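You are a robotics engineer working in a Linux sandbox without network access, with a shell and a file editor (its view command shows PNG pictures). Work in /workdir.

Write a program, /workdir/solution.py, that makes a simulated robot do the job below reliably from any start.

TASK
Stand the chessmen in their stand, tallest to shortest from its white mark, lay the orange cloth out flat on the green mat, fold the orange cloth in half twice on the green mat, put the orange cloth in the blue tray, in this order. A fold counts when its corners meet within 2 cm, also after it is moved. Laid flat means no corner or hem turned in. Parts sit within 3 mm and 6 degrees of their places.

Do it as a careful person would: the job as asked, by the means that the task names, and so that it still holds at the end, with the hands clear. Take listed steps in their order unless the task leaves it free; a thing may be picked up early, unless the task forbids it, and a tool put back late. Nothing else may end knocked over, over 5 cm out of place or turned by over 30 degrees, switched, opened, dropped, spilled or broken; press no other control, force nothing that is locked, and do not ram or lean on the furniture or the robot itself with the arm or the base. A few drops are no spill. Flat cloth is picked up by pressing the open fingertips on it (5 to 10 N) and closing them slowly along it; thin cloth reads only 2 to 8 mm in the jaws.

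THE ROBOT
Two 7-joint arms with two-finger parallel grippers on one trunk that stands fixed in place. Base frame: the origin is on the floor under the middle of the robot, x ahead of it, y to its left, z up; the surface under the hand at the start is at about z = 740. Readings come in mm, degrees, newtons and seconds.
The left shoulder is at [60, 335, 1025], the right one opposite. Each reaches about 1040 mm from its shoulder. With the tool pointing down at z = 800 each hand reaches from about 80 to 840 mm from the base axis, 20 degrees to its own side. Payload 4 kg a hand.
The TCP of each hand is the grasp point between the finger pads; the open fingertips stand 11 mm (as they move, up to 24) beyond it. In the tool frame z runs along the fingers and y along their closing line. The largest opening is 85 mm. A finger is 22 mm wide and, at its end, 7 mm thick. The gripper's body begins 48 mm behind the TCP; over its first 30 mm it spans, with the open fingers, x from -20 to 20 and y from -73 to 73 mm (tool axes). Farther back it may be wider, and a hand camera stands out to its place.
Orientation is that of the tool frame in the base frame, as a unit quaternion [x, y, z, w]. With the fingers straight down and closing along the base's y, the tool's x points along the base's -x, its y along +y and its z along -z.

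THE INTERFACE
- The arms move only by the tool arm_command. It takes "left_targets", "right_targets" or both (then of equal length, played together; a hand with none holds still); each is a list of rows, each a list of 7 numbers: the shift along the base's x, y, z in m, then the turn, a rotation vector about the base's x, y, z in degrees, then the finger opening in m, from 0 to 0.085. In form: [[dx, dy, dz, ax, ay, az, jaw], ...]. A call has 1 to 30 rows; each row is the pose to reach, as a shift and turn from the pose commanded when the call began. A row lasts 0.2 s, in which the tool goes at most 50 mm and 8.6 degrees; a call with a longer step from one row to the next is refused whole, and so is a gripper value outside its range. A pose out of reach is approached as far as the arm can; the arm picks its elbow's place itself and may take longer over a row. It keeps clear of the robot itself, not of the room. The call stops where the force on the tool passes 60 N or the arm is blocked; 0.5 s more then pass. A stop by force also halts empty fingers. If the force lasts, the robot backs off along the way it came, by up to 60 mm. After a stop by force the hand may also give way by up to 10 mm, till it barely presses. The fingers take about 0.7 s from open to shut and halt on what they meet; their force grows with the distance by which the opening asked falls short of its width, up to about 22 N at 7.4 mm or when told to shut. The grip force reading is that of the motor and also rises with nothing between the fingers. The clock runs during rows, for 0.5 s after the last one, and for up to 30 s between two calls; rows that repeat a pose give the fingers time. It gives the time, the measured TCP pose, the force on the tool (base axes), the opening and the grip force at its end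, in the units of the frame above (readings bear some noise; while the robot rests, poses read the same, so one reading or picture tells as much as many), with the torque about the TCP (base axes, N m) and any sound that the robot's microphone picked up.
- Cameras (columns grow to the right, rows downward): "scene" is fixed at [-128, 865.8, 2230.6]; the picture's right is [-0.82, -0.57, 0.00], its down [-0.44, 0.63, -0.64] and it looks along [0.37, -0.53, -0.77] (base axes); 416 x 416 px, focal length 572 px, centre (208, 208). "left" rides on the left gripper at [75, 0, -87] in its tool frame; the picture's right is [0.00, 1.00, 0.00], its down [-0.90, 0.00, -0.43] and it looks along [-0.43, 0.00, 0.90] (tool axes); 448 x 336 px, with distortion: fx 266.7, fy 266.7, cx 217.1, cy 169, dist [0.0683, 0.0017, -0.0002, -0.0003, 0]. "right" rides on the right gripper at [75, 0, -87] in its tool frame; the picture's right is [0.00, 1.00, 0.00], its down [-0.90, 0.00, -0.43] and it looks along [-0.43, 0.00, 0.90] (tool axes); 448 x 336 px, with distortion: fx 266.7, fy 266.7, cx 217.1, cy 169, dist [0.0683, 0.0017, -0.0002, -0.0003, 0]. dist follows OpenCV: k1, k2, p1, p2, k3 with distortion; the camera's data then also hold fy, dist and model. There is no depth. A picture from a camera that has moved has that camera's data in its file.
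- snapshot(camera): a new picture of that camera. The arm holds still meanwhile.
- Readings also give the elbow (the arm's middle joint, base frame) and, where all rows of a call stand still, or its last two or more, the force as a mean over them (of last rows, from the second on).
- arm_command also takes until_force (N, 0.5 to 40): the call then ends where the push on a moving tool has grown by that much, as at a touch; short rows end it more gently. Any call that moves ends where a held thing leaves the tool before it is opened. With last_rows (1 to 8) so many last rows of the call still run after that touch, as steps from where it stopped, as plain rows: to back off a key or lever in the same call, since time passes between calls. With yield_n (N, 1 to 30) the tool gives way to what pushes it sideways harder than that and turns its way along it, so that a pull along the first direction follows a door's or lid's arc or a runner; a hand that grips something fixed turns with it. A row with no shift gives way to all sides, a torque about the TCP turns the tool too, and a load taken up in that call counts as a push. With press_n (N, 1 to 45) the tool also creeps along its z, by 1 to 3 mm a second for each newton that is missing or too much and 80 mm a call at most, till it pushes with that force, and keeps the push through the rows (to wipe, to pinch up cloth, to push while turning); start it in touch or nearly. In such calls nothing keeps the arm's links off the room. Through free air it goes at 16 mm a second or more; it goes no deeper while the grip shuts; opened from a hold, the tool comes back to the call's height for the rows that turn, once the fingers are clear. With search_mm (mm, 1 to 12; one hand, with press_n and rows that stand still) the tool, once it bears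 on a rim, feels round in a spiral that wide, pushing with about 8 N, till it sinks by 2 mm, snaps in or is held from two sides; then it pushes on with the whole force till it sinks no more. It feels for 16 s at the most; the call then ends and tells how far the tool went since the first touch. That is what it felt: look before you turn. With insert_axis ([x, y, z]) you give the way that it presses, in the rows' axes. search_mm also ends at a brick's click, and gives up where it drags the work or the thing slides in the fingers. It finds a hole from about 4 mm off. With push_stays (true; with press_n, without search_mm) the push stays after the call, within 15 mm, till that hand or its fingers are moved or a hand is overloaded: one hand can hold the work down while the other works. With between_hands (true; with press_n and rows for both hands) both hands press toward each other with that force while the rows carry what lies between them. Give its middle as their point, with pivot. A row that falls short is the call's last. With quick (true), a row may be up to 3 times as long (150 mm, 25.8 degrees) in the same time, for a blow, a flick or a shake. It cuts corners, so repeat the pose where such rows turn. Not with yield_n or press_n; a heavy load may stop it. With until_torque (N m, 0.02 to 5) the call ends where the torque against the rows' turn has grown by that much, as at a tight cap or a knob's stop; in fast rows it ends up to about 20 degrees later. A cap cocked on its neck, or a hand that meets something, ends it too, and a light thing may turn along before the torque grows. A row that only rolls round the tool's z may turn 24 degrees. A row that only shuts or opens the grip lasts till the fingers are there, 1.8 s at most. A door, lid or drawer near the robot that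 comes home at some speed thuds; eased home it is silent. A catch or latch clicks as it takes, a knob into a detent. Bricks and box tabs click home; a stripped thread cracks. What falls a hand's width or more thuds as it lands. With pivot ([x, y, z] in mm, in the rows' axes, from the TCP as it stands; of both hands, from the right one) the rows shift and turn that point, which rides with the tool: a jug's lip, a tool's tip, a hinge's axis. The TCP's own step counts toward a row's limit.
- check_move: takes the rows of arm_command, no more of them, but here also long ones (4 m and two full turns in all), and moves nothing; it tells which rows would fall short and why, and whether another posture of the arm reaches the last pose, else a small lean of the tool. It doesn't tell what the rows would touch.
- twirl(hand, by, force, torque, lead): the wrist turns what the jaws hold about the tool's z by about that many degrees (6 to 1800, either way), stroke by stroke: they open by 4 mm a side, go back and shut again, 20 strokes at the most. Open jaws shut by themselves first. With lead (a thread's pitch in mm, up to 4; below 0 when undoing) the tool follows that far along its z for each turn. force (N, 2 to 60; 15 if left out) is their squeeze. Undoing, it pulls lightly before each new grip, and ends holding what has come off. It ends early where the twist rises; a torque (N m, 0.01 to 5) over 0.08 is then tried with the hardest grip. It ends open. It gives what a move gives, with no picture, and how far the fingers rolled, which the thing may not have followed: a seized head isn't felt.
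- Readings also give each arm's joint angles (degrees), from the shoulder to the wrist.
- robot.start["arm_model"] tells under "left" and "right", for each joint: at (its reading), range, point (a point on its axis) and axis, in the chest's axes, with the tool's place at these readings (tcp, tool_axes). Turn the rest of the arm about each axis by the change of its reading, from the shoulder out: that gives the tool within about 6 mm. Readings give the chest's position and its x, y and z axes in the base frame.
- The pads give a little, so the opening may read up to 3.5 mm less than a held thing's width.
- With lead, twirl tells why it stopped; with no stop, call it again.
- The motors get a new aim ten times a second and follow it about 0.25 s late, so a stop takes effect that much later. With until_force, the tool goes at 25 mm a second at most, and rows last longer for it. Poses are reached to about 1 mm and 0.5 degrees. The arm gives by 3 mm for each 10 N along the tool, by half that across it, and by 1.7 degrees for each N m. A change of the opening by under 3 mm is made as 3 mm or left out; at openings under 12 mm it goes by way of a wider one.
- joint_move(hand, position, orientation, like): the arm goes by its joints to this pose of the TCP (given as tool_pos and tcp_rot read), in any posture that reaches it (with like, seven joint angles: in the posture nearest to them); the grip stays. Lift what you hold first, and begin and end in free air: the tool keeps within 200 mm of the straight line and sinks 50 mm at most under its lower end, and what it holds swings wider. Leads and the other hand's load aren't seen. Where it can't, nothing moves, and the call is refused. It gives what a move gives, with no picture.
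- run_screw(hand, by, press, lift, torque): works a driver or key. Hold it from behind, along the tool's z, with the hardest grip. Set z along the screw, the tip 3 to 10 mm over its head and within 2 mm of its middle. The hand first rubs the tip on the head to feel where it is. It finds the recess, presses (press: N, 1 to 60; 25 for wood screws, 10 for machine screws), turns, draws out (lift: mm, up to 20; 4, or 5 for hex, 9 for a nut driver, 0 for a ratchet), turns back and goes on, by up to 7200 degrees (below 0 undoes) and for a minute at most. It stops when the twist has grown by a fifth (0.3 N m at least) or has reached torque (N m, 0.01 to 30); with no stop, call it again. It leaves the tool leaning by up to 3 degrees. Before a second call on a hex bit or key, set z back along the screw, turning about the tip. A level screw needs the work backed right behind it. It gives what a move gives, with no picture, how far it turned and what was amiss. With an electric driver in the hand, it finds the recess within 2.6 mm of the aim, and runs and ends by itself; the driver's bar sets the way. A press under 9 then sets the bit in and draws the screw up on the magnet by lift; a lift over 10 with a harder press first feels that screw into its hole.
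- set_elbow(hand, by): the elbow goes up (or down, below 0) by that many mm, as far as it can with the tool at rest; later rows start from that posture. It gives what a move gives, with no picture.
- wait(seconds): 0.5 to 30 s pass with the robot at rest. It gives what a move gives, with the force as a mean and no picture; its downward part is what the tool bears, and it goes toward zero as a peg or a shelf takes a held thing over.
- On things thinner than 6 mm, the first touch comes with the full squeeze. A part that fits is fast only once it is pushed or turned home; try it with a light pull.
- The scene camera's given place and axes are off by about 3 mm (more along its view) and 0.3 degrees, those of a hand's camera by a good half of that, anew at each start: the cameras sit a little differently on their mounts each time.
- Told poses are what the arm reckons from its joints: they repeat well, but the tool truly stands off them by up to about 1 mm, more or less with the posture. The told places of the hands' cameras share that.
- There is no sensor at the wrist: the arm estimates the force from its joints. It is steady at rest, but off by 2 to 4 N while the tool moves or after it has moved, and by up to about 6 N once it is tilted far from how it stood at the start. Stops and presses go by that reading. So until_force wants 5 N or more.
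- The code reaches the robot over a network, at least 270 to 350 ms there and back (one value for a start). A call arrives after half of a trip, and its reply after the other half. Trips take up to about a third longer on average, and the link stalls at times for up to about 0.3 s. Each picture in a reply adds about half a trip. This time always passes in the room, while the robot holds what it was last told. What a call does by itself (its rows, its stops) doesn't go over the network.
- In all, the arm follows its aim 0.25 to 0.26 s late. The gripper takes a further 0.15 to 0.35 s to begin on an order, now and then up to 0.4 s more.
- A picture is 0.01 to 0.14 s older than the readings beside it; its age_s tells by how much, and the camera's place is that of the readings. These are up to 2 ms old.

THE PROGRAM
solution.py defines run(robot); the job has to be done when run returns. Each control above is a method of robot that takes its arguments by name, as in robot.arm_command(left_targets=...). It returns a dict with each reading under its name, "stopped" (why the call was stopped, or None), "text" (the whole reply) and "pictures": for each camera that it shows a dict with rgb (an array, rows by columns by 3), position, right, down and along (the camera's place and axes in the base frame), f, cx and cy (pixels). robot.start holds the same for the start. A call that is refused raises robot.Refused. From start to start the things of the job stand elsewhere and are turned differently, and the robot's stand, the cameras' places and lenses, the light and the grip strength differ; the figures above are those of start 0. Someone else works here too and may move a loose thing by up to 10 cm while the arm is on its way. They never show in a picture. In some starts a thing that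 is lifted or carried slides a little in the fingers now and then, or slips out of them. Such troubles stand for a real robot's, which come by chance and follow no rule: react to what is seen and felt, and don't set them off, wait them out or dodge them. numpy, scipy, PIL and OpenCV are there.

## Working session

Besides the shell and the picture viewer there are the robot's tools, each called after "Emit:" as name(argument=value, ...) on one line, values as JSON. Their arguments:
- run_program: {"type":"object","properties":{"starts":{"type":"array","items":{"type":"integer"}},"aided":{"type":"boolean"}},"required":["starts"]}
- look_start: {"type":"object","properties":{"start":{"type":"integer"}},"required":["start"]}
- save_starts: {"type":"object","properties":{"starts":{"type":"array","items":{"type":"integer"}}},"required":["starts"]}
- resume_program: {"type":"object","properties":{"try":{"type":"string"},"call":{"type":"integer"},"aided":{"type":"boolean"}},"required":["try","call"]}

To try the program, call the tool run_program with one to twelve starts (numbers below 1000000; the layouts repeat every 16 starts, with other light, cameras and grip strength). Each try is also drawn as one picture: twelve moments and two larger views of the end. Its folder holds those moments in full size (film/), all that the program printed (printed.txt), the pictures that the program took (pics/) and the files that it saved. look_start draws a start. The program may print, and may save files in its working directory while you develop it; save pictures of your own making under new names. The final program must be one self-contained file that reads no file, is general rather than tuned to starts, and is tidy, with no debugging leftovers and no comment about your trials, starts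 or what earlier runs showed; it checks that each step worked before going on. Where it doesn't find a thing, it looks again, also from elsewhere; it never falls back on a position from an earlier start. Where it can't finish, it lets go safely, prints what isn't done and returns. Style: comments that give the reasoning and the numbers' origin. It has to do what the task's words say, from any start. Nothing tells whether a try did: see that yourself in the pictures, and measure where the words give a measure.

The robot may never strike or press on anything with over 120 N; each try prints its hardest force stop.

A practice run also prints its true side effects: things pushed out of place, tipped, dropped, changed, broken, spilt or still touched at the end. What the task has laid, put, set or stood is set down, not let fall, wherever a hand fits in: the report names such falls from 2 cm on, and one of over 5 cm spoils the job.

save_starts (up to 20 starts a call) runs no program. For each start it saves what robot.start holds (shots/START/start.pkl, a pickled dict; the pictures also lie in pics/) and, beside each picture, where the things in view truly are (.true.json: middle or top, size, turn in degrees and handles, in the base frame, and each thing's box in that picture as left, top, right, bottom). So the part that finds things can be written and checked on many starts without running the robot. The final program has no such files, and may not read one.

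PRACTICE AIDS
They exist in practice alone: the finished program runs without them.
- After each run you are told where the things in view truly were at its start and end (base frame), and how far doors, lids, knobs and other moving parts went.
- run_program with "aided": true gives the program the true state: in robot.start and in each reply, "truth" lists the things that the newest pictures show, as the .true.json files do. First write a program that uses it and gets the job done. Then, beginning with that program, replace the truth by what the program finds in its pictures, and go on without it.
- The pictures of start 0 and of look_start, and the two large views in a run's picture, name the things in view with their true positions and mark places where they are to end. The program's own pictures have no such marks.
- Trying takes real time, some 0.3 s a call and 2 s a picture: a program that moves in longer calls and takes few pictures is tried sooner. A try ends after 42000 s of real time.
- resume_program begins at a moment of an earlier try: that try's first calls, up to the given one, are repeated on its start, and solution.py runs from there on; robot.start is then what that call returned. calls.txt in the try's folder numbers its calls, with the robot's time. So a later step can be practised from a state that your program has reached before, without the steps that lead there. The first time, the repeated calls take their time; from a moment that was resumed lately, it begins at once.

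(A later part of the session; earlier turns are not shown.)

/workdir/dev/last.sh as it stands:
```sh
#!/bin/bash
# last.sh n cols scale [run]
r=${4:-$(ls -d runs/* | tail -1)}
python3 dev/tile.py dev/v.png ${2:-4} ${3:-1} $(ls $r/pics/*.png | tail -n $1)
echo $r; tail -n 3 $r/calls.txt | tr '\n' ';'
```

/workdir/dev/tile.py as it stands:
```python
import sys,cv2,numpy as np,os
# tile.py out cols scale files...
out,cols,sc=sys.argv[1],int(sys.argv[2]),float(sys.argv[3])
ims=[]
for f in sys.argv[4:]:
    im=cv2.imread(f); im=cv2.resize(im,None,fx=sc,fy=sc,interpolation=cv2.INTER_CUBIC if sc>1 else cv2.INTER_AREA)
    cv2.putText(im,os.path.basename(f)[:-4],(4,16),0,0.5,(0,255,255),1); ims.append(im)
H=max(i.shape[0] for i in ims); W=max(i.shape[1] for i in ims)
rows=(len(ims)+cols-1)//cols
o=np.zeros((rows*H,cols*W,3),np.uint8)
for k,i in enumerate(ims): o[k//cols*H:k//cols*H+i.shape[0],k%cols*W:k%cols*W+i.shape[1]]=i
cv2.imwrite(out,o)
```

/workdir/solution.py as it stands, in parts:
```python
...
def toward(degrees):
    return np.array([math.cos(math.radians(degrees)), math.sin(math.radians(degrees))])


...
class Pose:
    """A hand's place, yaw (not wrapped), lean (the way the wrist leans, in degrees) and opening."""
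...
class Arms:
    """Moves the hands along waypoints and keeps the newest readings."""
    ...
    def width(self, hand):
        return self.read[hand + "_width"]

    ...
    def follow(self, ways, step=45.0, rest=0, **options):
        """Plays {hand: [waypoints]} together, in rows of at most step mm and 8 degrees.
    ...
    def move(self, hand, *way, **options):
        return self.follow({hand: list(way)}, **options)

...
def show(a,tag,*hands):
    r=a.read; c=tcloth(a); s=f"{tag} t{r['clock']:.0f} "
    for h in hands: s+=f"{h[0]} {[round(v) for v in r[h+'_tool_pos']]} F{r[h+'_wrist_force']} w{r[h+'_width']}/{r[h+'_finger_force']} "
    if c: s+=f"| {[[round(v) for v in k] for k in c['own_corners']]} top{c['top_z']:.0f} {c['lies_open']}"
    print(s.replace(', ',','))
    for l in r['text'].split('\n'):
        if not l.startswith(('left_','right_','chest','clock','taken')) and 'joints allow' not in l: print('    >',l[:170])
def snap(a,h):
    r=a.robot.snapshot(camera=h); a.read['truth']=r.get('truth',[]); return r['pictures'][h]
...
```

```bash
cd /workdir && dev/last.sh 24 6 0.65; head -n 40 runs/026_start0/printed.txt
```

```text
runs/026_start0
74 124.2 s arm_command;75 125.7 s arm_command;76 126.0 s snapshot;closed t8 [433.1,174.7,805.0] F[0.7,-0.6,0.0] w17.2/21.4 [([433.0,175.0,780.0],0)]
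lifted t10 [433.2,175.0,895.4] F[0.3,-0.2,-1.9] w17.2/22.2 [([433.0,175.0,871.0],0)]
over t12 [549.4,369.5,831.2] F[0.3,0.1,-2.2] w17.2/21.4 [([549.0,369.0,806.0],0)]
down 11.7 t16 [548.8,369.7,816.7] F[0.7,0.0,-1.0] w17.2/21.3 [([549.0,370.0,792.0],0)]
    > stopped in row 10 (left hand): the force on the tool changed by as much as was asked; the commanded pose now lies on the row's line, as far along as the tool got
left t19 [547.9,369.8,906.8] F[-0.2,-0.8,-1.5] w29.6/0.1 [([549.0,370.0,792.0],0)]
closed t26 [381.0,147.1,801.0] F[1.3,-1.4,-0.6] w18.4/21.8 [([381.0,147.0,775.0],1)]
lifted t28 [381.6,147.3,891.3] F[0.2,0.1,-2.6] w18.4/21.9 [([382.0,147.0,865.0],1)]
over t30 [551.1,327.7,825.6] F[0.4,-0.4,-0.8] w18.4/22.0 [([551.0,327.0,800.0],1)]
down 11.8 t34 [552.2,327.9,812.8] F[-0.5,0.1,0.4] w18.0/21.7 [([552.0,328.0,787.0],0)]
    > stopped in row 9 (left hand): the force on the tool changed by as much as was asked; the commanded pose now lies on the row's line, as far along as the tool got
left t36 [551.9,328.3,903.3] F[1.6,0.3,-2.5] w30.4/0.1 [([552.0,328.0,787.0],0)]
closed t43 [621.2,197.7,790.3] F[0.1,-1.0,-0.5] w16.8/21.8 [([621.0,198.0,770.0],1)]
lifted t45 [621.2,198.1,880.2] F[0.8,-0.7,-2.7] w16.8/21.2 [([621.0,198.0,860.0],1)]
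over t46 [553.3,287.3,817.0] F[1.4,-0.4,-0.8] w16.8/21.7 [([553.0,288.0,796.0],1)]
down 19.5 t49 [553.5,286.4,809.8] F[2.1,-2.5,-0.9] w16.8/21.4 [([553.0,287.0,790.0],2)]
    > stopped in row 7 (left hand): the force on the tool changed by as much as was asked; the commanded pose now lies on the row's line, as far along as the tool got
search 8.6 t61 [556.4,283.1,798.9] F[0.2,-0.3,-2.6] w16.4/21.4 [([555.0,284.0,783.0],8)]
    > the left tool went since the first touch: [2.9, -3.5, -11.1]
    > stopped in row 3 (left hand): it sank and bears again, or is held from two sides; the commanded pose is now the measured one
left t64 [556.0,283.4,888.8] F[0.6,0.3,-1.7] w29.6/0.1 [([553.0,287.0,782.0],0)]
closed t70 [492.6,254.5,790.5] F[0.1,-1.0,-1.5] w18.8/21.5 [([492.0,254.0,765.0],0)]
lifted t72 [492.4,254.4,880.7] F[0.4,0.0,-1.5] w18.8/21.9 [([492.0,254.0,855.0],0)]
over t74 [557.9,243.6,816.4] F[0.0,-1.6,-1.0] w18.8/21.4 [([557.0,243.0,791.0],0)]
down 20.0 t77 [557.4,244.2,810.5] F[0.4,-1.9,-1.1] w18.8/22.0 [([557.0,244.0,785.0],0)]
    > stopped in row 6 (left hand): the force on the tool changed by as much as was asked; the commanded pose now lies on the row's line, as far along as the tool got
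search 11.6 t82 [554.9,244.6,802.1] F[1.9,-1.4,-0.3] w18.8/21.9 [([554.0,244.0,777.0],0)]
    > the left tool went since the first touch: [-2.5, 0.6, -8.5]
    > stopped in row 3 (left hand): it sank and bears again, or is held from two sides; the commanded pose is now the measured one
left t85 [554.8,245.0,892.7] F[0.2,-0.7,-0.5] w29.6/0.1 [([554.0,244.0,777.0],0)]
closed t91 [489.1,159.4,780.5] F[-0.4,-0.7,-1.3] w16.4/21.6 [([489.0,160.0,761.0],1),([449.0,334.0,761.0],0)]
lifted t93 [489.6,159.6,871.3] F[-0.4,0.6,-1.2] w16.4/22.1 [([490.0,160.0,852.0],1),([449.0,334.0,761.0],0)]
over t94 [557.7,201.5,804.8] F[0.5,0.3,-2.5] w16.4/21.9 [([557.0,202.0,786.0],1),([449.0,334.0,761.0],0)]
down 11.8 t98 [557.0,202.2,792.3] F[-0.4,0.5,-1.1] w16.4/21.6 [([557.0,202.0,773.0],0),([449.0,334.0,761.0],0)]
    > stopped in row 9 (left hand): the force on the tool changed by as much as was asked; the commanded pose now lies on the row's line, as far along as the tool got
left t101 [556.0,202.3,883.0] F[1.0,-0.3,-0.3] w30.0/0.0 [([557.0,202.0,773.0],0),([449.0,334.0,761.0],0)]
closed t107 [449.1,333.9,780.4] F[0.0,-0.7,-0.9] w16.4/21.7 [([557.0,202.0,773.0],0),([449.0,334.0,761.0],0)]
lifted t109 [449.3,334.1,870.6] F[0.6,-0.4,-1.9] w16.4/21.7 [([557.0,202.0,773.0],0),([449.0,334.0,851.0],0)]
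over t111 [557.7,158.1,805.8] F[0.6,-1.1,-2.1] w16.4/21.7 [([557.0,202.0,773.0],0),([557.0,159.0,786.0],0)]
down 19.8 t114 [557.5,158.6,800.2] F[0.1,0.0,-1.6] w16.4/21.6 [([557.0,202.0,773.0],0),([557.0,159.0,781.0],0)]
```

View /workdir/dev/v.png

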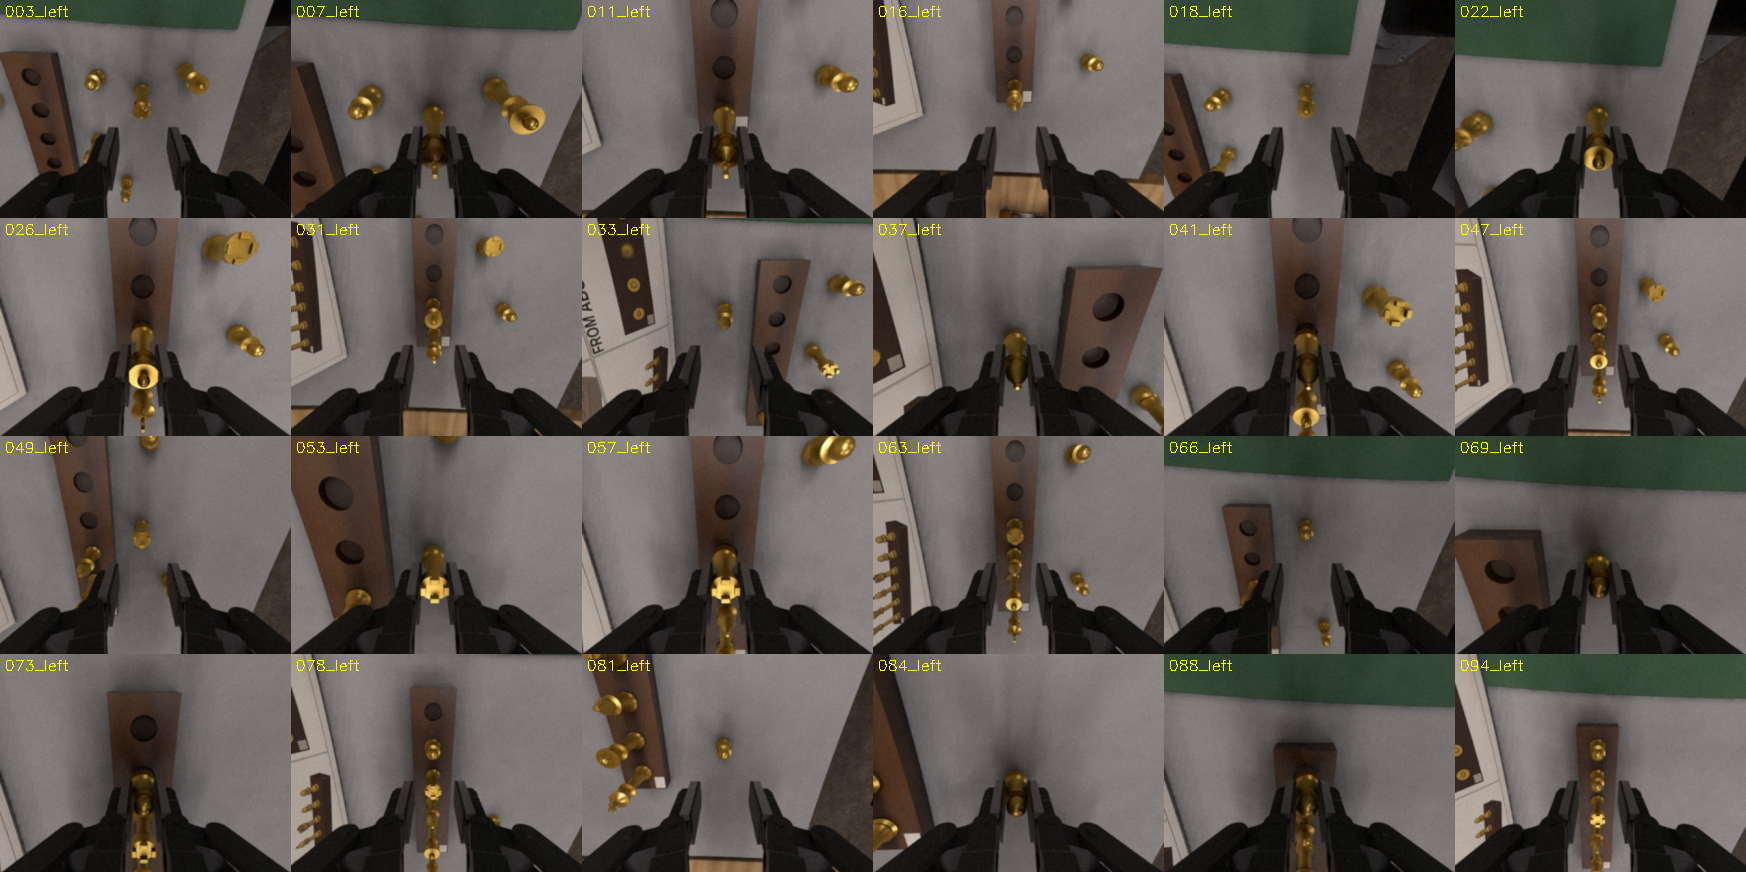

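```bash
cd /workdir && cat > dev/parts/run.py <<'EOF'
def run(robot):
    a=Arms(robot); out=[]
    def look(h):
        p=snap(a,h); out.append((h,a.width(h),p,a.read['truth']))
    a.follow({'left':[Pose((370,300,1060),10)],'right':[Pose((370,-250,1060),-10)]}); look('left'); look('right'); show(a,'1','left','right')
    a.follow({'left':[Pose((580,300,1060),10)],'right':[Pose((620,-300,1060),-10)]}); look('left'); look('right'); show(a,'2','left','right')
    a.move('left',Pose((520,150,1060),90)); look('left'); show(a,'3','left')
    a.move('left',Pose((520,380,1060),90)); look('left'); show(a,'4','left')
    seen={}
    for o in out:
        for t in o[3]:
            if 'brass' in t['name']: seen[tuple(t['centre'])]=t
    for t in list(seen.values())[:3]:
        p=np.array(t['centre'][:2]); y=90
        a.move('left',Pose((*(p-toward(y)*50),880),y)); look('left')
    pickle.dump(out,open('survey.pkl','wb'))
EOF
cat dev/parts/{10_motion,dbg,exp1,run}.py > solution.py
```

```text
(no output)
```

Emit:
run_program(starts=[16,17,18,19,20,21,22,23], aided=true)

```text
start 16: the program ran to its end; ended at 22 s after 16 calls; force stops 0; side effects: none; picture: runs/027_start16/film.png
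truly, at the start (base frame, mm): walnut display stand middle [554.0, 265.0, 750.0], turned -87.0 degrees; brass king middle [433.0, 175.0, 780.0], turned -81.0 degrees; brass queen middle [381.0, 147.0, 775.0], turned 129.0 degrees; brass bishop middle [622.0, 199.0, 770.0], turned -60.0 degrees; brass rook middle [492.0, 254.0, 765.0], turned 3.0 degrees; brass pawn middle [489.0, 160.0, 761.0], turned -56.0 degrees; brass pawn middle [449.0, 334.0, 761.0], turned 17.0 degrees; orange cloth middle [748.0, -396.0, 759.0], its own corners [[668.0, -360.0, 741.0], [669.0, -449.0, 754.0], [839.0, -385.0, 751.0], [753.0, -307.0, 746.0]], 31% lying open; green mat top [512.0, -80.0, 744.0], turned 90.0 degrees; blue tray top [483.0, -405.0, 744.0], turned 93.0 degrees; blue tray middle [483.0, -405.0, 752.0], turned -87.0 degrees; chessmen leaflet middle [786.0, 220.0, 873.0], turned -90.0 degrees
truly, at the end (base frame, mm): walnut display stand middle [554.0, 265.0, 750.0], turned -87.0 degrees; brass king middle [433.0, 175.0, 780.0], turned -81.0 degrees; brass queen middle [381.0, 147.0, 775.0], turned 129.0 degrees; brass bishop middle [622.0, 199.0, 770.0], turned -60.0 degrees; brass rook middle [492.0, 254.0, 765.0], turned 3.0 degrees; brass pawn middle [489.0, 160.0, 761.0], turned -56.0 degrees; brass pawn middle [449.0, 334.0, 761.0], turned 17.0 degrees; orange cloth middle [748.0, -396.0, 759.0], its own corners [[668.0, -360.0, 741.0], [669.0, -449.0, 754.0], [839.0, -385.0, 751.0], [753.0, -307.0, 746.0]], 31% lying open; green mat top [512.0, -80.0, 744.0], turned 90.0 degrees; blue tray top [483.0, -405.0, 744.0], turned 93.0 degrees; chessmen leaflet middle [786.0, 220.0, 873.0], turned -90.0 degrees; blue tray middle [483.0, -405.0, 752.0], turned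 -87.0 degrees
1 t2 l [371,299,1060] F[-0.6,1.6,0.9] w85.3/0.2 r [370,-250,1060] F[0.5,0.7,1.3] w85.3/0.1 | [[668,-360,741],[669,-449,754],[839,-385,751],[753,-307,746]] top802 0.31
2 t6 l [578,301,1061] F[1.6,1.2,0.7] w85.3/0.0 r [620,-300,1061] F[1.0,0.0,-0.2] w85.3/0.1 | [[668,-360,741],[669,-449,754],[839,-385,751],[753,-307,746]] top802 0.31
3 t10 l [521,149,1061] F[-0.2,2.2,0.4] w85.3/0.1 | [[668,-360,741],[669,-449,754],[839,-385,751],[753,-307,746]] top802 0.31
4 t12 l [520,381,1059] F[0.7,0.1,-0.1] w85.3/0.1 | [[668,-360,741],[669,-449,754],[839,-385,751],[753,-307,746]] top802 0.31

start 17: the program ran to its end; ended at 31 s after 18 calls; force stops 0; side effects: none; picture: runs/027_start17/film.png
truly, at the start (base frame, mm): walnut display stand middle [588.0, 250.0, 750.0], turned -93.0 degrees; brass king middle [432.0, 146.0, 780.0], turned -103.0 degrees; brass queen middle [446.0, 99.0, 775.0], turned 20.0 degrees; brass bishop middle [511.0, 252.0, 770.0], turned 147.0 degrees; brass rook middle [691.0, 120.0, 765.0], turned 0.0 degrees; brass pawn middle [395.0, 243.0, 761.0], turned -156.0 degrees; brass pawn middle [639.0, 93.0, 761.0], turned 7.0 degrees; orange cloth middle [746.0, -413.0, 760.0], its own corners [[632.0, -375.0, 763.0], [663.0, -449.0, 753.0], [861.0, -411.0, 741.0], [727.0, -330.0, 754.0]], 29% lying open; green mat top [562.0, -130.0, 744.0], turned 90.0 degrees; blue tray top [492.0, -479.0, 744.0], turned 97.0 degrees; blue tray middle [492.0, -479.0, 752.0], turned -83.0 degrees
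truly, at the end (base frame, mm): walnut display stand middle [588.0, 250.0, 750.0], turned -93.0 degrees; brass king middle [432.0, 146.0, 780.0], turned -103.0 degrees; brass queen middle [446.0, 99.0, 775.0], turned 20.0 degrees; brass bishop middle [511.0, 252.0, 770.0], turned 147.0 degrees; brass rook middle [691.0, 120.0, 765.0], turned 0.0 degrees; brass pawn middle [395.0, 243.0, 761.0], turned -156.0 degrees; brass pawn middle [639.0, 93.0, 761.0], turned 7.0 degrees; orange cloth middle [746.0, -413.0, 760.0], its own corners [[632.0, -375.0, 763.0], [663.0, -449.0, 753.0], [861.0, -411.0, 741.0], [727.0, -330.0, 754.0]], 29% lying open; green mat top [562.0, -130.0, 744.0], turned 90.0 degrees; blue tray top [492.0, -479.0, 744.0], turned 97.0 degrees; chessmen leaflet middle [836.0, 170.0, 873.0], turned -90.0 degrees; blue tray middle [492.0, -479.0, 752.0], turned -83.0 degrees
1 t12 l [370,301,1059] F[-2.1,-1.6,-0.4] w85.1/0.0 r [370,-250,1059] F[0.0,-0.9,0.0] w85.1/0.0 | [[632,-375,763],[663,-449,753],[861,-411,741],[727,-330,754]] top816 0.29
2 t16 l [580,300,1060] F[-1.3,-1.5,-1.1] w85.1/0.1 r [620,-299,1061] F[0.4,0.3,0.3] w85.1/0.0 | [[632,-375,763],[663,-449,753],[861,-411,741],[727,-330,754]] top816 0.29
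3 t20 l [520,150,1060] F[-1.9,1.3,0.3] w85.1/0.1 | [[632,-375,763],[663,-449,753],[861,-411,741],[727,-330,754]] top816 0.29
4 t22 l [519,380,1059] F[-1.6,1.9,-1.2] w85.1/0.2 | [[632,-375,763],[663,-449,753],[861,-411,741],[727,-330,754]] top816 0.29

start 18: the program ran to its end; ended at 18 s after 16 calls; force stops 0; side effects: none; picture: runs/027_start18/film.png
truly, at the start (base frame, mm): walnut display stand middle [564.0, 392.0, 750.0], turned -107.0 degrees; brass king middle [429.0, 331.0, 780.0], turned -112.0 degrees; brass queen middle [379.0, 227.0, 775.0], turned -27.0 degrees; brass bishop middle [470.0, 264.0, 770.0], turned 26.0 degrees; brass rook middle [381.0, 334.0, 765.0], turned -32.0 degrees; brass pawn middle [333.0, 231.0, 761.0], turned 56.0 degrees; brass pawn middle [425.0, 479.0, 761.0], turned -101.0 degrees; orange cloth middle [726.0, -320.0, 758.0], its own corners [[649.0, -272.0, 743.0], [640.0, -360.0, 753.0], [825.0, -323.0, 743.0], [736.0, -219.0, 743.0]], 32% lying open; green mat top [512.0, 20.0, 744.0], turned 90.0 degrees; blue tray top [431.0, -339.0, 744.0], turned 94.0 degrees; chessmen leaflet middle [786.0, 320.0, 873.0], turned -90.0 degrees; blue tray middle [431.0, -339.0, 752.0], turned -86.0 degrees
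truly, at the end (base frame, mm): walnut display stand middle [564.0, 392.0, 750.0], turned -107.0 degrees; brass king middle [429.0, 331.0, 780.0], turned -112.0 degrees; brass queen middle [379.0, 227.0, 775.0], turned -27.0 degrees; brass bishop middle [470.0, 264.0, 770.0], turned 26.0 degrees; brass rook middle [381.0, 334.0, 765.0], turned -32.0 degrees; brass pawn middle [333.0, 231.0, 761.0], turned 56.0 degrees; brass pawn middle [425.0, 479.0, 761.0], turned -101.0 degrees; orange cloth middle [726.0, -320.0, 758.0], its own corners [[649.0, -272.0, 743.0], [640.0, -360.0, 753.0], [825.0, -323.0, 743.0], [736.0, -219.0, 743.0]], 32% lying open; blue tray top [431.0, -339.0, 744.0], turned 94.0 degrees; chessmen leaflet middle [786.0, 320.0, 873.0], turned -90.0 degrees; blue tray middle [431.0, -339.0, 752.0], turned -86.0 degrees
1 t2 l [370,299,1060] F[-0.1,-0.5,-0.7] w85.1/0.1 r [369,-250,1060] F[2.1,0.1,-0.3] w85.1/0.0 | [[649,-272,743],[640,-360,753],[825,-323,743],[736,-219,743]] top806 0.32
2 t5 l [581,300,1060] F[-1.6,0.3,-0.6] w85.1/0.1 r [621,-300,1060] F[0.8,1.5,0.9] w85.1/0.0 | [[649,-272,743],[640,-360,753],[825,-323,743],[736,-219,743]] top806 0.32
3 t9 l [519,150,1061] F[0.8,1.4,0.0] w85.1/0.0 | [[649,-272,743],[640,-360,753],[825,-323,743],[736,-219,743]] top806 0.32
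4 t11 l [521,380,1060] F[-1.0,0.1,-0.3] w85.1/0.0 | [[649,-272,743],[640,-360,753],[825,-323,743],[736,-219,743]] top806 0.32

start 19: the program ran to its end; ended at 29 s after 18 calls; force stops 0; side effects: none; picture: runs/027_start19/film.png
truly, at the start (base frame, mm): walnut display stand middle [556.0, 436.0, 750.0], turned 88.0 degrees; brass king middle [422.0, 389.0, 780.0], turned -68.0 degrees; brass queen middle [491.0, 298.0, 775.0], turned -144.0 degrees; brass bishop middle [433.0, 323.0, 770.0], turned 145.0 degrees; brass rook middle [493.0, 459.0, 765.0], turned 119.0 degrees; brass pawn middle [385.0, 316.0, 761.0], turned -42.0 degrees; brass pawn middle [375.0, 395.0, 761.0], turned 166.0 degrees; orange cloth middle [663.0, -272.0, 756.0], its own corners [[614.0, -178.0, 756.0], [565.0, -277.0, 741.0], [772.0, -309.0, 741.0], [747.0, -177.0, 741.0]], 38% lying open; green mat top [462.0, 70.0, 744.0], turned 90.0 degrees; blue tray top [413.0, -266.0, 744.0], turned 76.0 degrees; chessmen leaflet middle [736.0, 370.0, 873.0], turned -90.0 degrees; blue tray middle [413.0, -266.0, 752.0], turned -104.0 degrees
truly, at the end (base frame, mm): walnut display stand middle [556.0, 436.0, 750.0], turned 88.0 degrees; brass king middle [422.0, 389.0, 780.0], turned -68.0 degrees; brass queen middle [491.0, 298.0, 775.0], turned -144.0 degrees; brass bishop middle [433.0, 323.0, 770.0], turned 145.0 degrees; brass rook middle [493.0, 459.0, 765.0], turned 119.0 degrees; brass pawn middle [385.0, 316.0, 761.0], turned -42.0 degrees; brass pawn middle [375.0, 395.0, 761.0], turned 166.0 degrees; orange cloth middle [663.0, -272.0, 756.0], its own corners [[614.0, -178.0, 756.0], [565.0, -277.0, 741.0], [772.0, -309.0, 741.0],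 [747.0, -177.0, 741.0]], 38% lying open; green mat top [462.0, 70.0, 744.0], turned 90.0 degrees; blue tray top [413.0, -266.0, 744.0], turned 76.0 degrees; chessmen leaflet middle [736.0, 370.0, 873.0], turned -90.0 degrees; blue tray middle [413.0, -266.0, 752.0], turned -104.0 degrees
1 t12 l [371,300,1061] F[-1.9,-1.0,-0.3] w85.2/0.1 r [370,-250,1061] F[1.1,-2.3,-1.4] w85.2/0.0 | [[614,-178,756],[565,-277,741],[772,-309,741],[747,-177,741]] top808 0.38
2 t15 l [580,300,1060] F[-0.4,-0.3,1.1] w85.2/0.0 r [620,-300,1060] F[0.1,-0.5,1.4] w85.2/0.1 | [[614,-178,756],[565,-277,741],[772,-309,741],[747,-177,741]] top808 0.38
3 t19 l [520,150,1060] F[0.4,0.4,0.7] w85.2/0.0 | [[614,-178,756],[565,-277,741],[772,-309,741],[747,-177,741]] top808 0.38
4 t22 l [520,380,1060] F[-1.2,-0.7,1.5] w85.2/0.0 | [[614,-178,756],[565,-277,741],[772,-309,741],[747,-177,741]] top808 0.38

start 20: the program ran to its end; ended at 20 s after 16 calls; force stops 0; side effects: none; picture: runs/027_start20/film.png
truly, at the start (base frame, mm): walnut display stand middle [528.0, 310.0, 750.0], turned -90.0 degrees; brass king middle [463.0, 319.0, 780.0], turned -123.0 degrees; brass queen middle [442.0, 188.0, 775.0], turned 179.0 degrees; brass bishop middle [415.0, 465.0, 770.0], turned 173.0 degrees; brass rook middle [634.0, 236.0, 765.0], turned 156.0 degrees; brass pawn middle [340.0, 376.0, 761.0], turned -86.0 degrees; brass pawn middle [399.0, 210.0, 761.0], turned 177.0 degrees; orange cloth middle [715.0, -356.0, 758.0], its own corners [[630.0, -298.0, 755.0], [624.0, -395.0, 753.0], [807.0, -354.0, 741.0], [764.0, -252.0, 741.0]], 32% lying open; green mat top [512.0, -30.0, 744.0], turned 90.0 degrees; blue tray top [465.0, -359.0, 744.0], turned 103.0 degrees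; blue tray middle [465.0, -359.0, 752.0], turned -77.0 degrees
truly, at the end (base frame, mm): walnut display stand middle [528.0, 310.0, 750.0], turned -90.0 degrees; brass king middle [463.0, 319.0, 780.0], turned -123.0 degrees; brass queen middle [442.0, 188.0, 775.0], turned 179.0 degrees; brass bishop middle [415.0, 465.0, 770.0], turned 173.0 degrees; brass rook middle [634.0, 236.0, 765.0], turned 156.0 degrees; brass pawn middle [340.0, 376.0, 761.0], turned -86.0 degrees; brass pawn middle [399.0, 210.0, 761.0], turned 177.0 degrees; orange cloth middle [715.0, -356.0, 758.0], its own corners [[630.0, -298.0, 755.0], [624.0, -395.0, 753.0], [807.0, -354.0, 741.0], [764.0, -252.0, 741.0]], 32% lying open; green mat top [512.0, -30.0, 744.0], turned 90.0 degrees; blue tray top [465.0, -359.0, 744.0], turned 103.0 degrees; red tape gun middle [409.0, 747.0, 769.0], turned 5.0 degrees; blue tray middle [465.0, -359.0, 752.0], turned -77.0 degrees; chessmen leaflet middle [786.0, 270.0, 873.0], turned -90.0 degrees
1 t2 l [369,300,1060] F[1.5,1.6,2.2] w85.3/0.0 r [370,-250,1060] F[-0.6,2.0,0.8] w85.3/0.0 | [[630,-298,755],[624,-395,753],[807,-354,741],[764,-252,741]] top804 0.32
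2 t5 l [581,300,1060] F[0.0,1.1,1.4] w85.3/0.0 r [620,-300,1059] F[-1.8,0.9,1.0] w85.3/0.1 | [[630,-298,755],[624,-395,753],[807,-354,741],[764,-252,741]] top804 0.32
3 t9 l [519,150,1059] F[-0.4,-0.4,2.1] w85.3/0.1 | [[630,-298,755],[624,-395,753],[807,-354,741],[764,-252,741]] top804 0.32
4 t12 l [520,380,1060] F[1.2,-0.2,2.0] w85.3/0.1 | [[630,-298,755],[624,-395,753],[807,-354,741],[764,-252,741]] top804 0.32

start 21: the program ran to its end; ended at 20 s after 16 calls; force stops 0; side effects: none; picture: runs/027_start21/film.png
truly, at the start (base frame, mm): walnut display stand middle [575.0, 412.0, 750.0], turned 126.0 degrees; brass king middle [404.0, 340.0, 780.0], turned -64.0 degrees; brass queen middle [375.0, 219.0, 775.0], turned -119.0 degrees; brass bishop middle [447.0, 363.0, 770.0], turned 130.0 degrees; brass rook middle [355.0, 346.0, 765.0], turned -19.0 degrees; brass pawn middle [415.0, 408.0, 761.0], turned -140.0 degrees; brass pawn middle [353.0, 429.0, 761.0], turned 103.0 degrees; orange cloth middle [680.0, -333.0, 759.0], its own corners [[620.0, -261.0, 742.0], [585.0, -353.0, 752.0], [784.0, -364.0, 741.0], [721.0, -239.0, 741.0]], 33% lying open; green mat top [512.0, 20.0, 744.0], turned 90.0 degrees; blue tray top [443.0, -307.0, 744.0], turned 103.0 degrees; blue tray middle [443.0, -307.0, 752.0], turned -77.0 degrees; chessmen leaflet middle [786.0, 320.0, 873.0], turned -90.0 degrees
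truly, at the end (base frame, mm): walnut display stand middle [575.0, 412.0, 750.0], turned 126.0 degrees; brass king middle [404.0, 340.0, 780.0], turned -64.0 degrees; brass queen middle [375.0, 219.0, 775.0], turned -119.0 degrees; brass bishop middle [447.0, 363.0, 770.0], turned 130.0 degrees; brass rook middle [355.0, 346.0, 765.0], turned -19.0 degrees; brass pawn middle [415.0, 408.0, 761.0], turned -140.0 degrees; brass pawn middle [353.0, 429.0, 761.0], turned 103.0 degrees; orange cloth middle [680.0, -333.0, 759.0], its own corners [[620.0, -261.0, 742.0], [585.0, -353.0, 752.0], [784.0, -364.0, 741.0], [721.0, -239.0, 741.0]], 33% lying open; green mat top [512.0, 20.0, 744.0], turned 90.0 degrees; blue tray top [443.0, -307.0, 744.0], turned 103.0 degrees; chessmen leaflet middle [786.0, 320.0, 873.0], turned -90.0 degrees; blue tray middle [443.0, -307.0, 752.0], turned -77.0 degrees
1 t1 l [370,300,1060] F[0.7,-0.3,-1.4] w85.2/0.0 r [370,-250,1060] F[0.5,-0.2,-1.4] w85.2/0.1 | [[620,-261,742],[585,-353,752],[784,-364,741],[721,-239,741]] top804 0.33
2 t4 l [580,299,1059] F[-1.0,-0.8,-0.5] w85.2/0.0 r [620,-299,1060] F[0.3,0.0,0.5] w85.2/0.0 | [[620,-261,742],[585,-353,752],[784,-364,741],[721,-239,741]] top804 0.33
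3 t9 l [520,150,1061] F[0.6,-1.4,-0.2] w85.2/0.0 | [[620,-261,742],[585,-353,752],[784,-364,741],[721,-239,741]] top804 0.33
4 t12 l [520,381,1060] F[0.7,-0.3,1.5] w85.2/0.1 | [[620,-261,742],[585,-353,752],[784,-364,741],[721,-239,741]] top804 0.33

start 22: the program ran to its end; ended at 20 s after 16 calls; force stops 0; side effects: none; picture: runs/027_start22/film.png
truly, at the start (base frame, mm): walnut display stand middle [638.0, 326.0, 750.0], turned -91.0 degrees; brass king middle [523.0, 222.0, 780.0], turned -88.0 degrees; brass queen middle [444.0, 397.0, 775.0], turned 146.0 degrees; brass bishop middle [724.0, 190.0, 770.0], turned -25.0 degrees; brass rook middle [546.0, 325.0, 765.0], turned 95.0 degrees; brass pawn middle [461.0, 261.0, 761.0], turned 45.0 degrees; brass pawn middle [699.0, 392.0, 761.0], turned -19.0 degrees; orange cloth middle [808.0, -363.0, 758.0], its own corners [[738.0, -312.0, 744.0], [715.0, -395.0, 756.0], [905.0, -367.0, 742.0], [885.0, -251.0, 741.0]], 34% lying open; green mat top [612.0, -30.0, 744.0], turned 90.0 degrees; blue tray top [559.0, -392.0, 744.0], turned 71.0 degrees; blue tray middle [559.0, -392.0, 752.0], turned -109.0 degrees; chessmen leaflet middle [886.0, 270.0, 873.0], turned -90.0 degrees
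truly, at the end (base frame, mm): walnut display stand middle [638.0, 326.0, 750.0], turned -91.0 degrees; brass king middle [523.0, 222.0, 780.0], turned -88.0 degrees; brass queen middle [444.0, 397.0, 775.0], turned 146.0 degrees; brass bishop middle [724.0, 190.0, 770.0], turned -25.0 degrees; brass rook middle [546.0, 325.0, 765.0], turned 95.0 degrees; brass pawn middle [461.0, 261.0, 761.0], turned 45.0 degrees; brass pawn middle [699.0, 392.0, 761.0], turned -19.0 degrees; orange cloth middle [808.0, -363.0, 758.0], its own corners [[738.0, -312.0, 744.0], [715.0, -395.0, 756.0], [905.0, -367.0, 742.0], [885.0, -251.0, 741.0]], 34% lying open; green mat top [612.0, -30.0, 744.0], turned 90.0 degrees; blue tray top [559.0, -392.0, 744.0], turned 71.0 degrees; chessmen leaflet middle [886.0, 270.0, 873.0], turned -90.0 degrees; blue tray middle [559.0, -392.0, 752.0], turned -109.0 degrees
1 t2 l [370,299,1060] F[1.4,0.4,0.2] w85.1/0.0 r [370,-250,1060] F[-0.3,0.6,1.8] w85.1/0.1 | [[738,-312,744],[715,-395,756],[905,-367,742],[885,-251,741]] top810 0.34
2 t5 l [580,300,1060] F[0.1,0.5,-0.3] w85.1/0.1 r [620,-300,1060] F[-2.9,-0.6,-0.6] w85.1/0.1 | [[738,-312,744],[715,-395,756],[905,-367,742],[885,-251,741]] top810 0.34
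3 t9 l [519,150,1061] F[0.8,1.4,0.5] w85.1/0.1 | [[738,-312,744],[715,-395,756],[905,-367,742],[885,-251,741]] top810 0.34
4 t11 l [520,380,1060] F[0.7,-0.2,0.9] w85.1/0.1 | [[738,-312,744],[715,-395,756],[905,-367,742],[885,-251,741]] top810 0.34

start 23: the program ran to its end; ended at 22 s after 16 calls; force stops 0; side effects: none; picture: runs/027_start23/film.png
truly, at the start (base frame, mm): walnut display stand middle [632.0, 274.0, 750.0], turned 83.0 degrees; brass king middle [460.0, 176.0, 780.0], turned -68.0 degrees; brass queen middle [510.0, 408.0, 775.0], turned -110.0 degrees; brass bishop middle [389.0, 122.0, 770.0], turned -43.0 degrees; brass rook middle [338.0, 299.0, 765.0], turned 0.0 degrees; brass pawn middle [520.0, 131.0, 761.0], turned -164.0 degrees; brass pawn middle [480.0, 282.0, 761.0], turned 21.0 degrees; orange cloth middle [754.0, -445.0, 756.0], its own corners [[665.0, -385.0, 741.0], [659.0, -484.0, 741.0], [867.0, -455.0, 741.0], [746.0, -358.0, 742.0]], 35% lying open; green mat top [512.0, -80.0, 744.0], turned 90.0 degrees; blue tray top [448.0, -380.0, 744.0], turned 88.0 degrees; blue tray middle [448.0, -380.0, 752.0], turned -92.0 degrees; chessmen leaflet middle [786.0, 220.0, 873.0], turned -90.0 degrees
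truly, at the end (base frame, mm): walnut display stand middle [632.0, 274.0, 750.0], turned 83.0 degrees; brass king middle [460.0, 176.0, 780.0], turned -68.0 degrees; brass queen middle [510.0, 408.0, 775.0], turned -110.0 degrees; brass bishop middle [389.0, 122.0, 770.0], turned -43.0 degrees; brass rook middle [338.0, 299.0, 765.0], turned 0.0 degrees; brass pawn middle [520.0, 131.0, 761.0], turned -164.0 degrees; brass pawn middle [480.0, 282.0, 761.0], turned 21.0 degrees; orange cloth middle [754.0, -445.0, 756.0], its own corners [[665.0, -385.0, 741.0], [659.0, -484.0, 741.0], [867.0, -455.0, 741.0], [746.0, -358.0, 742.0]], 35% lying open; green mat top [512.0, -80.0, 744.0], turned 90.0 degrees; blue tray middle [448.0, -380.0, 752.0], turned -92.0 degrees; chessmen leaflet middle [786.0, 220.0, 873.0], turned -90.0 degrees
1 t2 l [369,300,1059] F[2.1,-1.1,-0.6] w85.1/0.1 r [369,-251,1060] F[-2.3,-0.5,1.3] w85.1/0.0 | [[665,-385,741],[659,-484,741],[867,-455,741],[746,-358,742]] top792 0.35
2 t5 l [581,300,1060] F[0.5,-1.2,0.0] w85.1/0.0 r [621,-299,1060] F[-0.6,-0.9,-1.0] w85.1/0.1 | [[665,-385,741],[659,-484,741],[867,-455,741],[746,-358,742]] top792 0.35
3 t9 l [520,149,1061] F[0.4,-0.1,0.2] w85.1/0.1 | [[665,-385,741],[659,-484,741],[867,-455,741],[746,-358,742]] top792 0.35
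4 t11 l [520,381,1060] F[0.3,-2.2,0.2] w85.1/0.0 | [[665,-385,741],[659,-484,741],[867,-455,741],[746,-358,742]] top792 0.35
```

```bash
ls /workdir/runs | tail -n 9
```

```text
026_start0
027_start16
027_start17
027_start18
027_start19
027_start20
027_start21
027_start22
027_start23
```

```bash
cd /workdir && python3 - <<'EOF'
import pickle
for i in range(16):
    s=pickle.load(open(f'shots/{i}/start.pkl','rb'))
    print(i,s['left_tool_pos'],s['left_joint angles'],s['left_elbow'],'|',s['right_joint angles'])
print(s['arm_model']['left']['range'])
EOF
cat runs/027_start17/calls.txt | head -5
```

```text
0 [433.6, 153.1, 1074.2] [-0.9, 17.6, -36.0, 83.9, 10.3, 81.9, 144.8] [183.8, 339.2, 1426.9] | [-20.1, 28.8, -53.9, 83.4, 23.3, 79.5, 145.4]
1 [534.2, 101.4, 983.8] [9.9, 35.3, -28.6, 73.2, 16.6, 75.5, 141.8] [297.9, 295.1, 1369.8] | [-49.2, 38.9, -90.6, 93.8, 39.0, 87.4, 136.3]
2 [480.0, 255.3, 1011.1] [-28.5, 29.1, -59.8, 90.1, 25.8, 75.8, 145.4] [231.0, 433.0, 1394.9] | [-7.1, 19.0, -43.7, 87.5, 13.2, 78.7, 142.4]
3 [470.6, 271.9, 1003.9] [137.4, -49.9, 83.0, 96.1, 49.4, 91.4, 123.4] [301.2, 537.0, 1300.8] | [7.4, 23.1, -33.5, 82.9, 12.8, 77.8, 138.5]
4 [491.0, 233.2, 1048.8] [-9.0, 21.7, -31.7, 82.5, 11.3, 79.1, 156.8] [210.1, 360.2, 1417.0] | [-27.3, 30.2, -63.2, 84.7, 27.1, 81.6, 143.2]
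5 [495.4, 295.8, 1032.3] [136.8, -48.6, 84.4, 88.2, 48.6, 95.4, 130.7] [295.0, 535.0, 1308.0] | [-3.8, 33.0, -41.2, 79.8, 21.6, 75.2, 141.9]
6 [495.1, 223.9, 1038.6] [-20.1, 28.7, -54.4, 82.4, 23.3, 80.7, 145.4] [243.1, 406.1, 1395.9] | [-6.2, 31.4, -45.1, 74.8, 21.9, 82.5, 142.6]
7 [485.1, 244.6, 1032.7] [-16.4, 23.0, -40.7, 86.1, 15.2, 76.6, 154.3] [212.0, 381.9, 1413.9] | [-35.4, 33.9, -77.0, 84.4, 33.0, 87.4, 139.3]
8 [538.9, 321.0, 988.6] [-34.1, 40.4, -64.8, 82.5, 36.6, 79.9, 148.5] [276.9, 488.0, 1349.0] | [7.7, 33.3, -31.2, 69.6, 16.8, 81.3, 142.8]
9 [478.6, 257.9, 1004.3] [-11.7, 20.8, -29.7, 91.8, 10.8, 70.2, 159.9] [202.0, 366.0, 1419.1] | [23.2, 23.7, -15.0, 78.7, 6.0, 78.4, 141.7]
10 [443.6, 120.6, 1078.6] [9.9, 19.5, -27.0, 79.0, 8.8, 83.6, 143.4] [197.2, 312.0, 1422.0] | [-26.5, 31.6, -64.4, 84.2, 28.5, 81.9, 141.6]
11 [424.0, 178.0, 1088.6] [3.9, 12.8, -23.8, 85.3, 5.2, 83.0, 152.2] [150.9, 330.0, 1436.1] | [-4.5, 18.4, -41.9, 82.1, 12.3, 84.1, 142.9]
12 [477.6, 259.2, 1037.7] [-28.9, 26.8, -58.9, 87.0, 23.1, 79.3, 148.4] [217.1, 427.0, 1403.0] | [-23.7, 31.5, -56.4, 91.4, 27.3, 71.9, 142.6]
13 [447.9, 103.7, 1089.3] [13.0, 21.0, -26.0, 74.8, 9.1, 86.2, 141.8] [205.1, 302.9, 1418.9] | [27.7, 31.9, 53.5, 82.4, -25.7, 78.4, -153.2]
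14 [436.4, 324.6, 1073.4] [124.2, -42.1, 76.5, 92.9, 41.0, 96.8, 133.7] [223.9, 552.9, 1340.9] | [6.7, 35.3, -34.5, 71.2, 19.5, 79.1, 140.2]
15 [507.9, 194.7, 1014.5] [-6.2, 27.6, -36.2, 81.9, 16.4, 75.9, 149.0] [250.0, 357.1, 1398.9] | [-39.2, 38.1, -82.3, 90.1, 37.8, 85.0, 135.2]
[[-175.0, 175.0], [-126.0, 126.0], [-175.0, 175.0], [2.0, 145.0], [-175.0, 175.0], [-117.0, 117.0], [-175.0, 175.0]]
1 5.1 s arm_command
2 10.3 s arm_command
3 11.8 s arm_command
4 12.1 s snapshot
5 12.6 s snapshot
```

Emit:
save_starts(starts=[17,19])

```text
shots/17: start.pkl, pics/000_scene.true.json, pics/000_right.true.json, pics/000_left.true.json
shots/19: start.pkl, pics/000_scene.true.json, pics/000_right.true.json, pics/000_left.true.json
```

```bash
cd /workdir && python3 - <<'EOF'
import pickle
for i in (17,19):
    s=pickle.load(open(f'shots/{i}/start.pkl','rb'))
    print(i,s['left_tool_pos'],s['left_joint angles'],s['left_elbow'],'|',s['right_tool_pos'],s['right_joint angles'],s['right_elbow'])
print(s['arm_model']['left']);print(s['arm_model']['right'])
EOF
```

```text
17 [446.3, 111.1, 1068.5] [14.0, 20.2, -22.7, 79.3, 7.8, 82.1, 143.5] [199.9, 301.1, 1421.0] | [470.0, -376.2, 1012.6] [35.4, 22.6, 59.8, 95.2, -20.4, 74.0, -151.8] [200.9, -240.0, 1410.9]
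19 [528.0, 339.2, 1019.5] [37.1, 32.6, 64.7, 83.9, -29.5, 81.8, -152.0] [249.9, 197.0, 1376.1] | [453.1, -75.5, 1063.9] [20.3, 23.2, -19.4, 75.3, 7.5, 82.6, 140.9] [215.9, -279.0, 1412.1]
{'at': [37.12, 32.63, 64.7, 83.9, -29.53, 81.8, -151.95], 'range': [[-175.0, 175.0], [-126.0, 126.0], [-175.0, 175.0], [2.0, 145.0], [-175.0, 175.0], [-117.0, 117.0], [-175.0, 175.0]], 'point': [[60.0, 330.0, -128.4], [63.2, 334.3, 0.0], [157.5, 270.9, 177.2], [250.2, 197.4, 351.2], [434.5, 289.4, 319.0], [527.2, 338.7, 304.3], [527.7, 338.7, 136.8]], 'axis': [[0.0, 0.0, -1.0], [0.6034, 0.7974, 0.0], [0.43, -0.3254, 0.8422], [-0.3493, 0.8002, 0.4875], [0.8736, 0.4663, -0.1396], [-0.471, 0.8822, -0.0006], [0.003, 0.0009, -1.0]], 'slides': [False, False, False, False, False, False, False], 'tcp': [528.2, 338.8, -5.2], 'tool_axes': [[-1.0, -0.0009, -0.003], [-0.0009, 1.0, 0.0009], [0.003, 0.0009, -1.0]]}
{'at': [20.28, 23.21, -19.43, 75.34, 7.53, 82.62, 140.88], 'range': [[-175.0, 175.0], [-126.0, 126.0], [-175.0, 175.0], [2.0, 145.0], [-175.0, 175.0], [-117.0, 117.0], [-175.0, 175.0]], 'point': [[60.0, -330.0, -128.4], [61.9, -335.0, 0.0], [141.9, -312.3, 193.4], [215.7, -278.6, 387.5], [372.0, -142.9, 361.9], [453.3, -76.4, 348.5], [453.3, -75.9, 181.0]], 'axis': [[0.0, 0.0, 1.0], [-0.3466, 0.938, 0.0], [-0.3697, -0.1366, -0.9191], [-0.6136, 0.7786, 0.1311], [-0.7686, -0.6271, 0.127], [-0.6321, 0.7749, 0.0011], [-0.0004, -0.0017, 1.0]], 'slides': [False, False, False, False, False, False, False], 'tcp': [453.3, -75.7, 39.0], 'tool_axes': [[-1.0, -0.0015, -0.0004], [-0.0015, 1.0, 0.0017], [0.0004, 0.0017, -1.0]]}
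```

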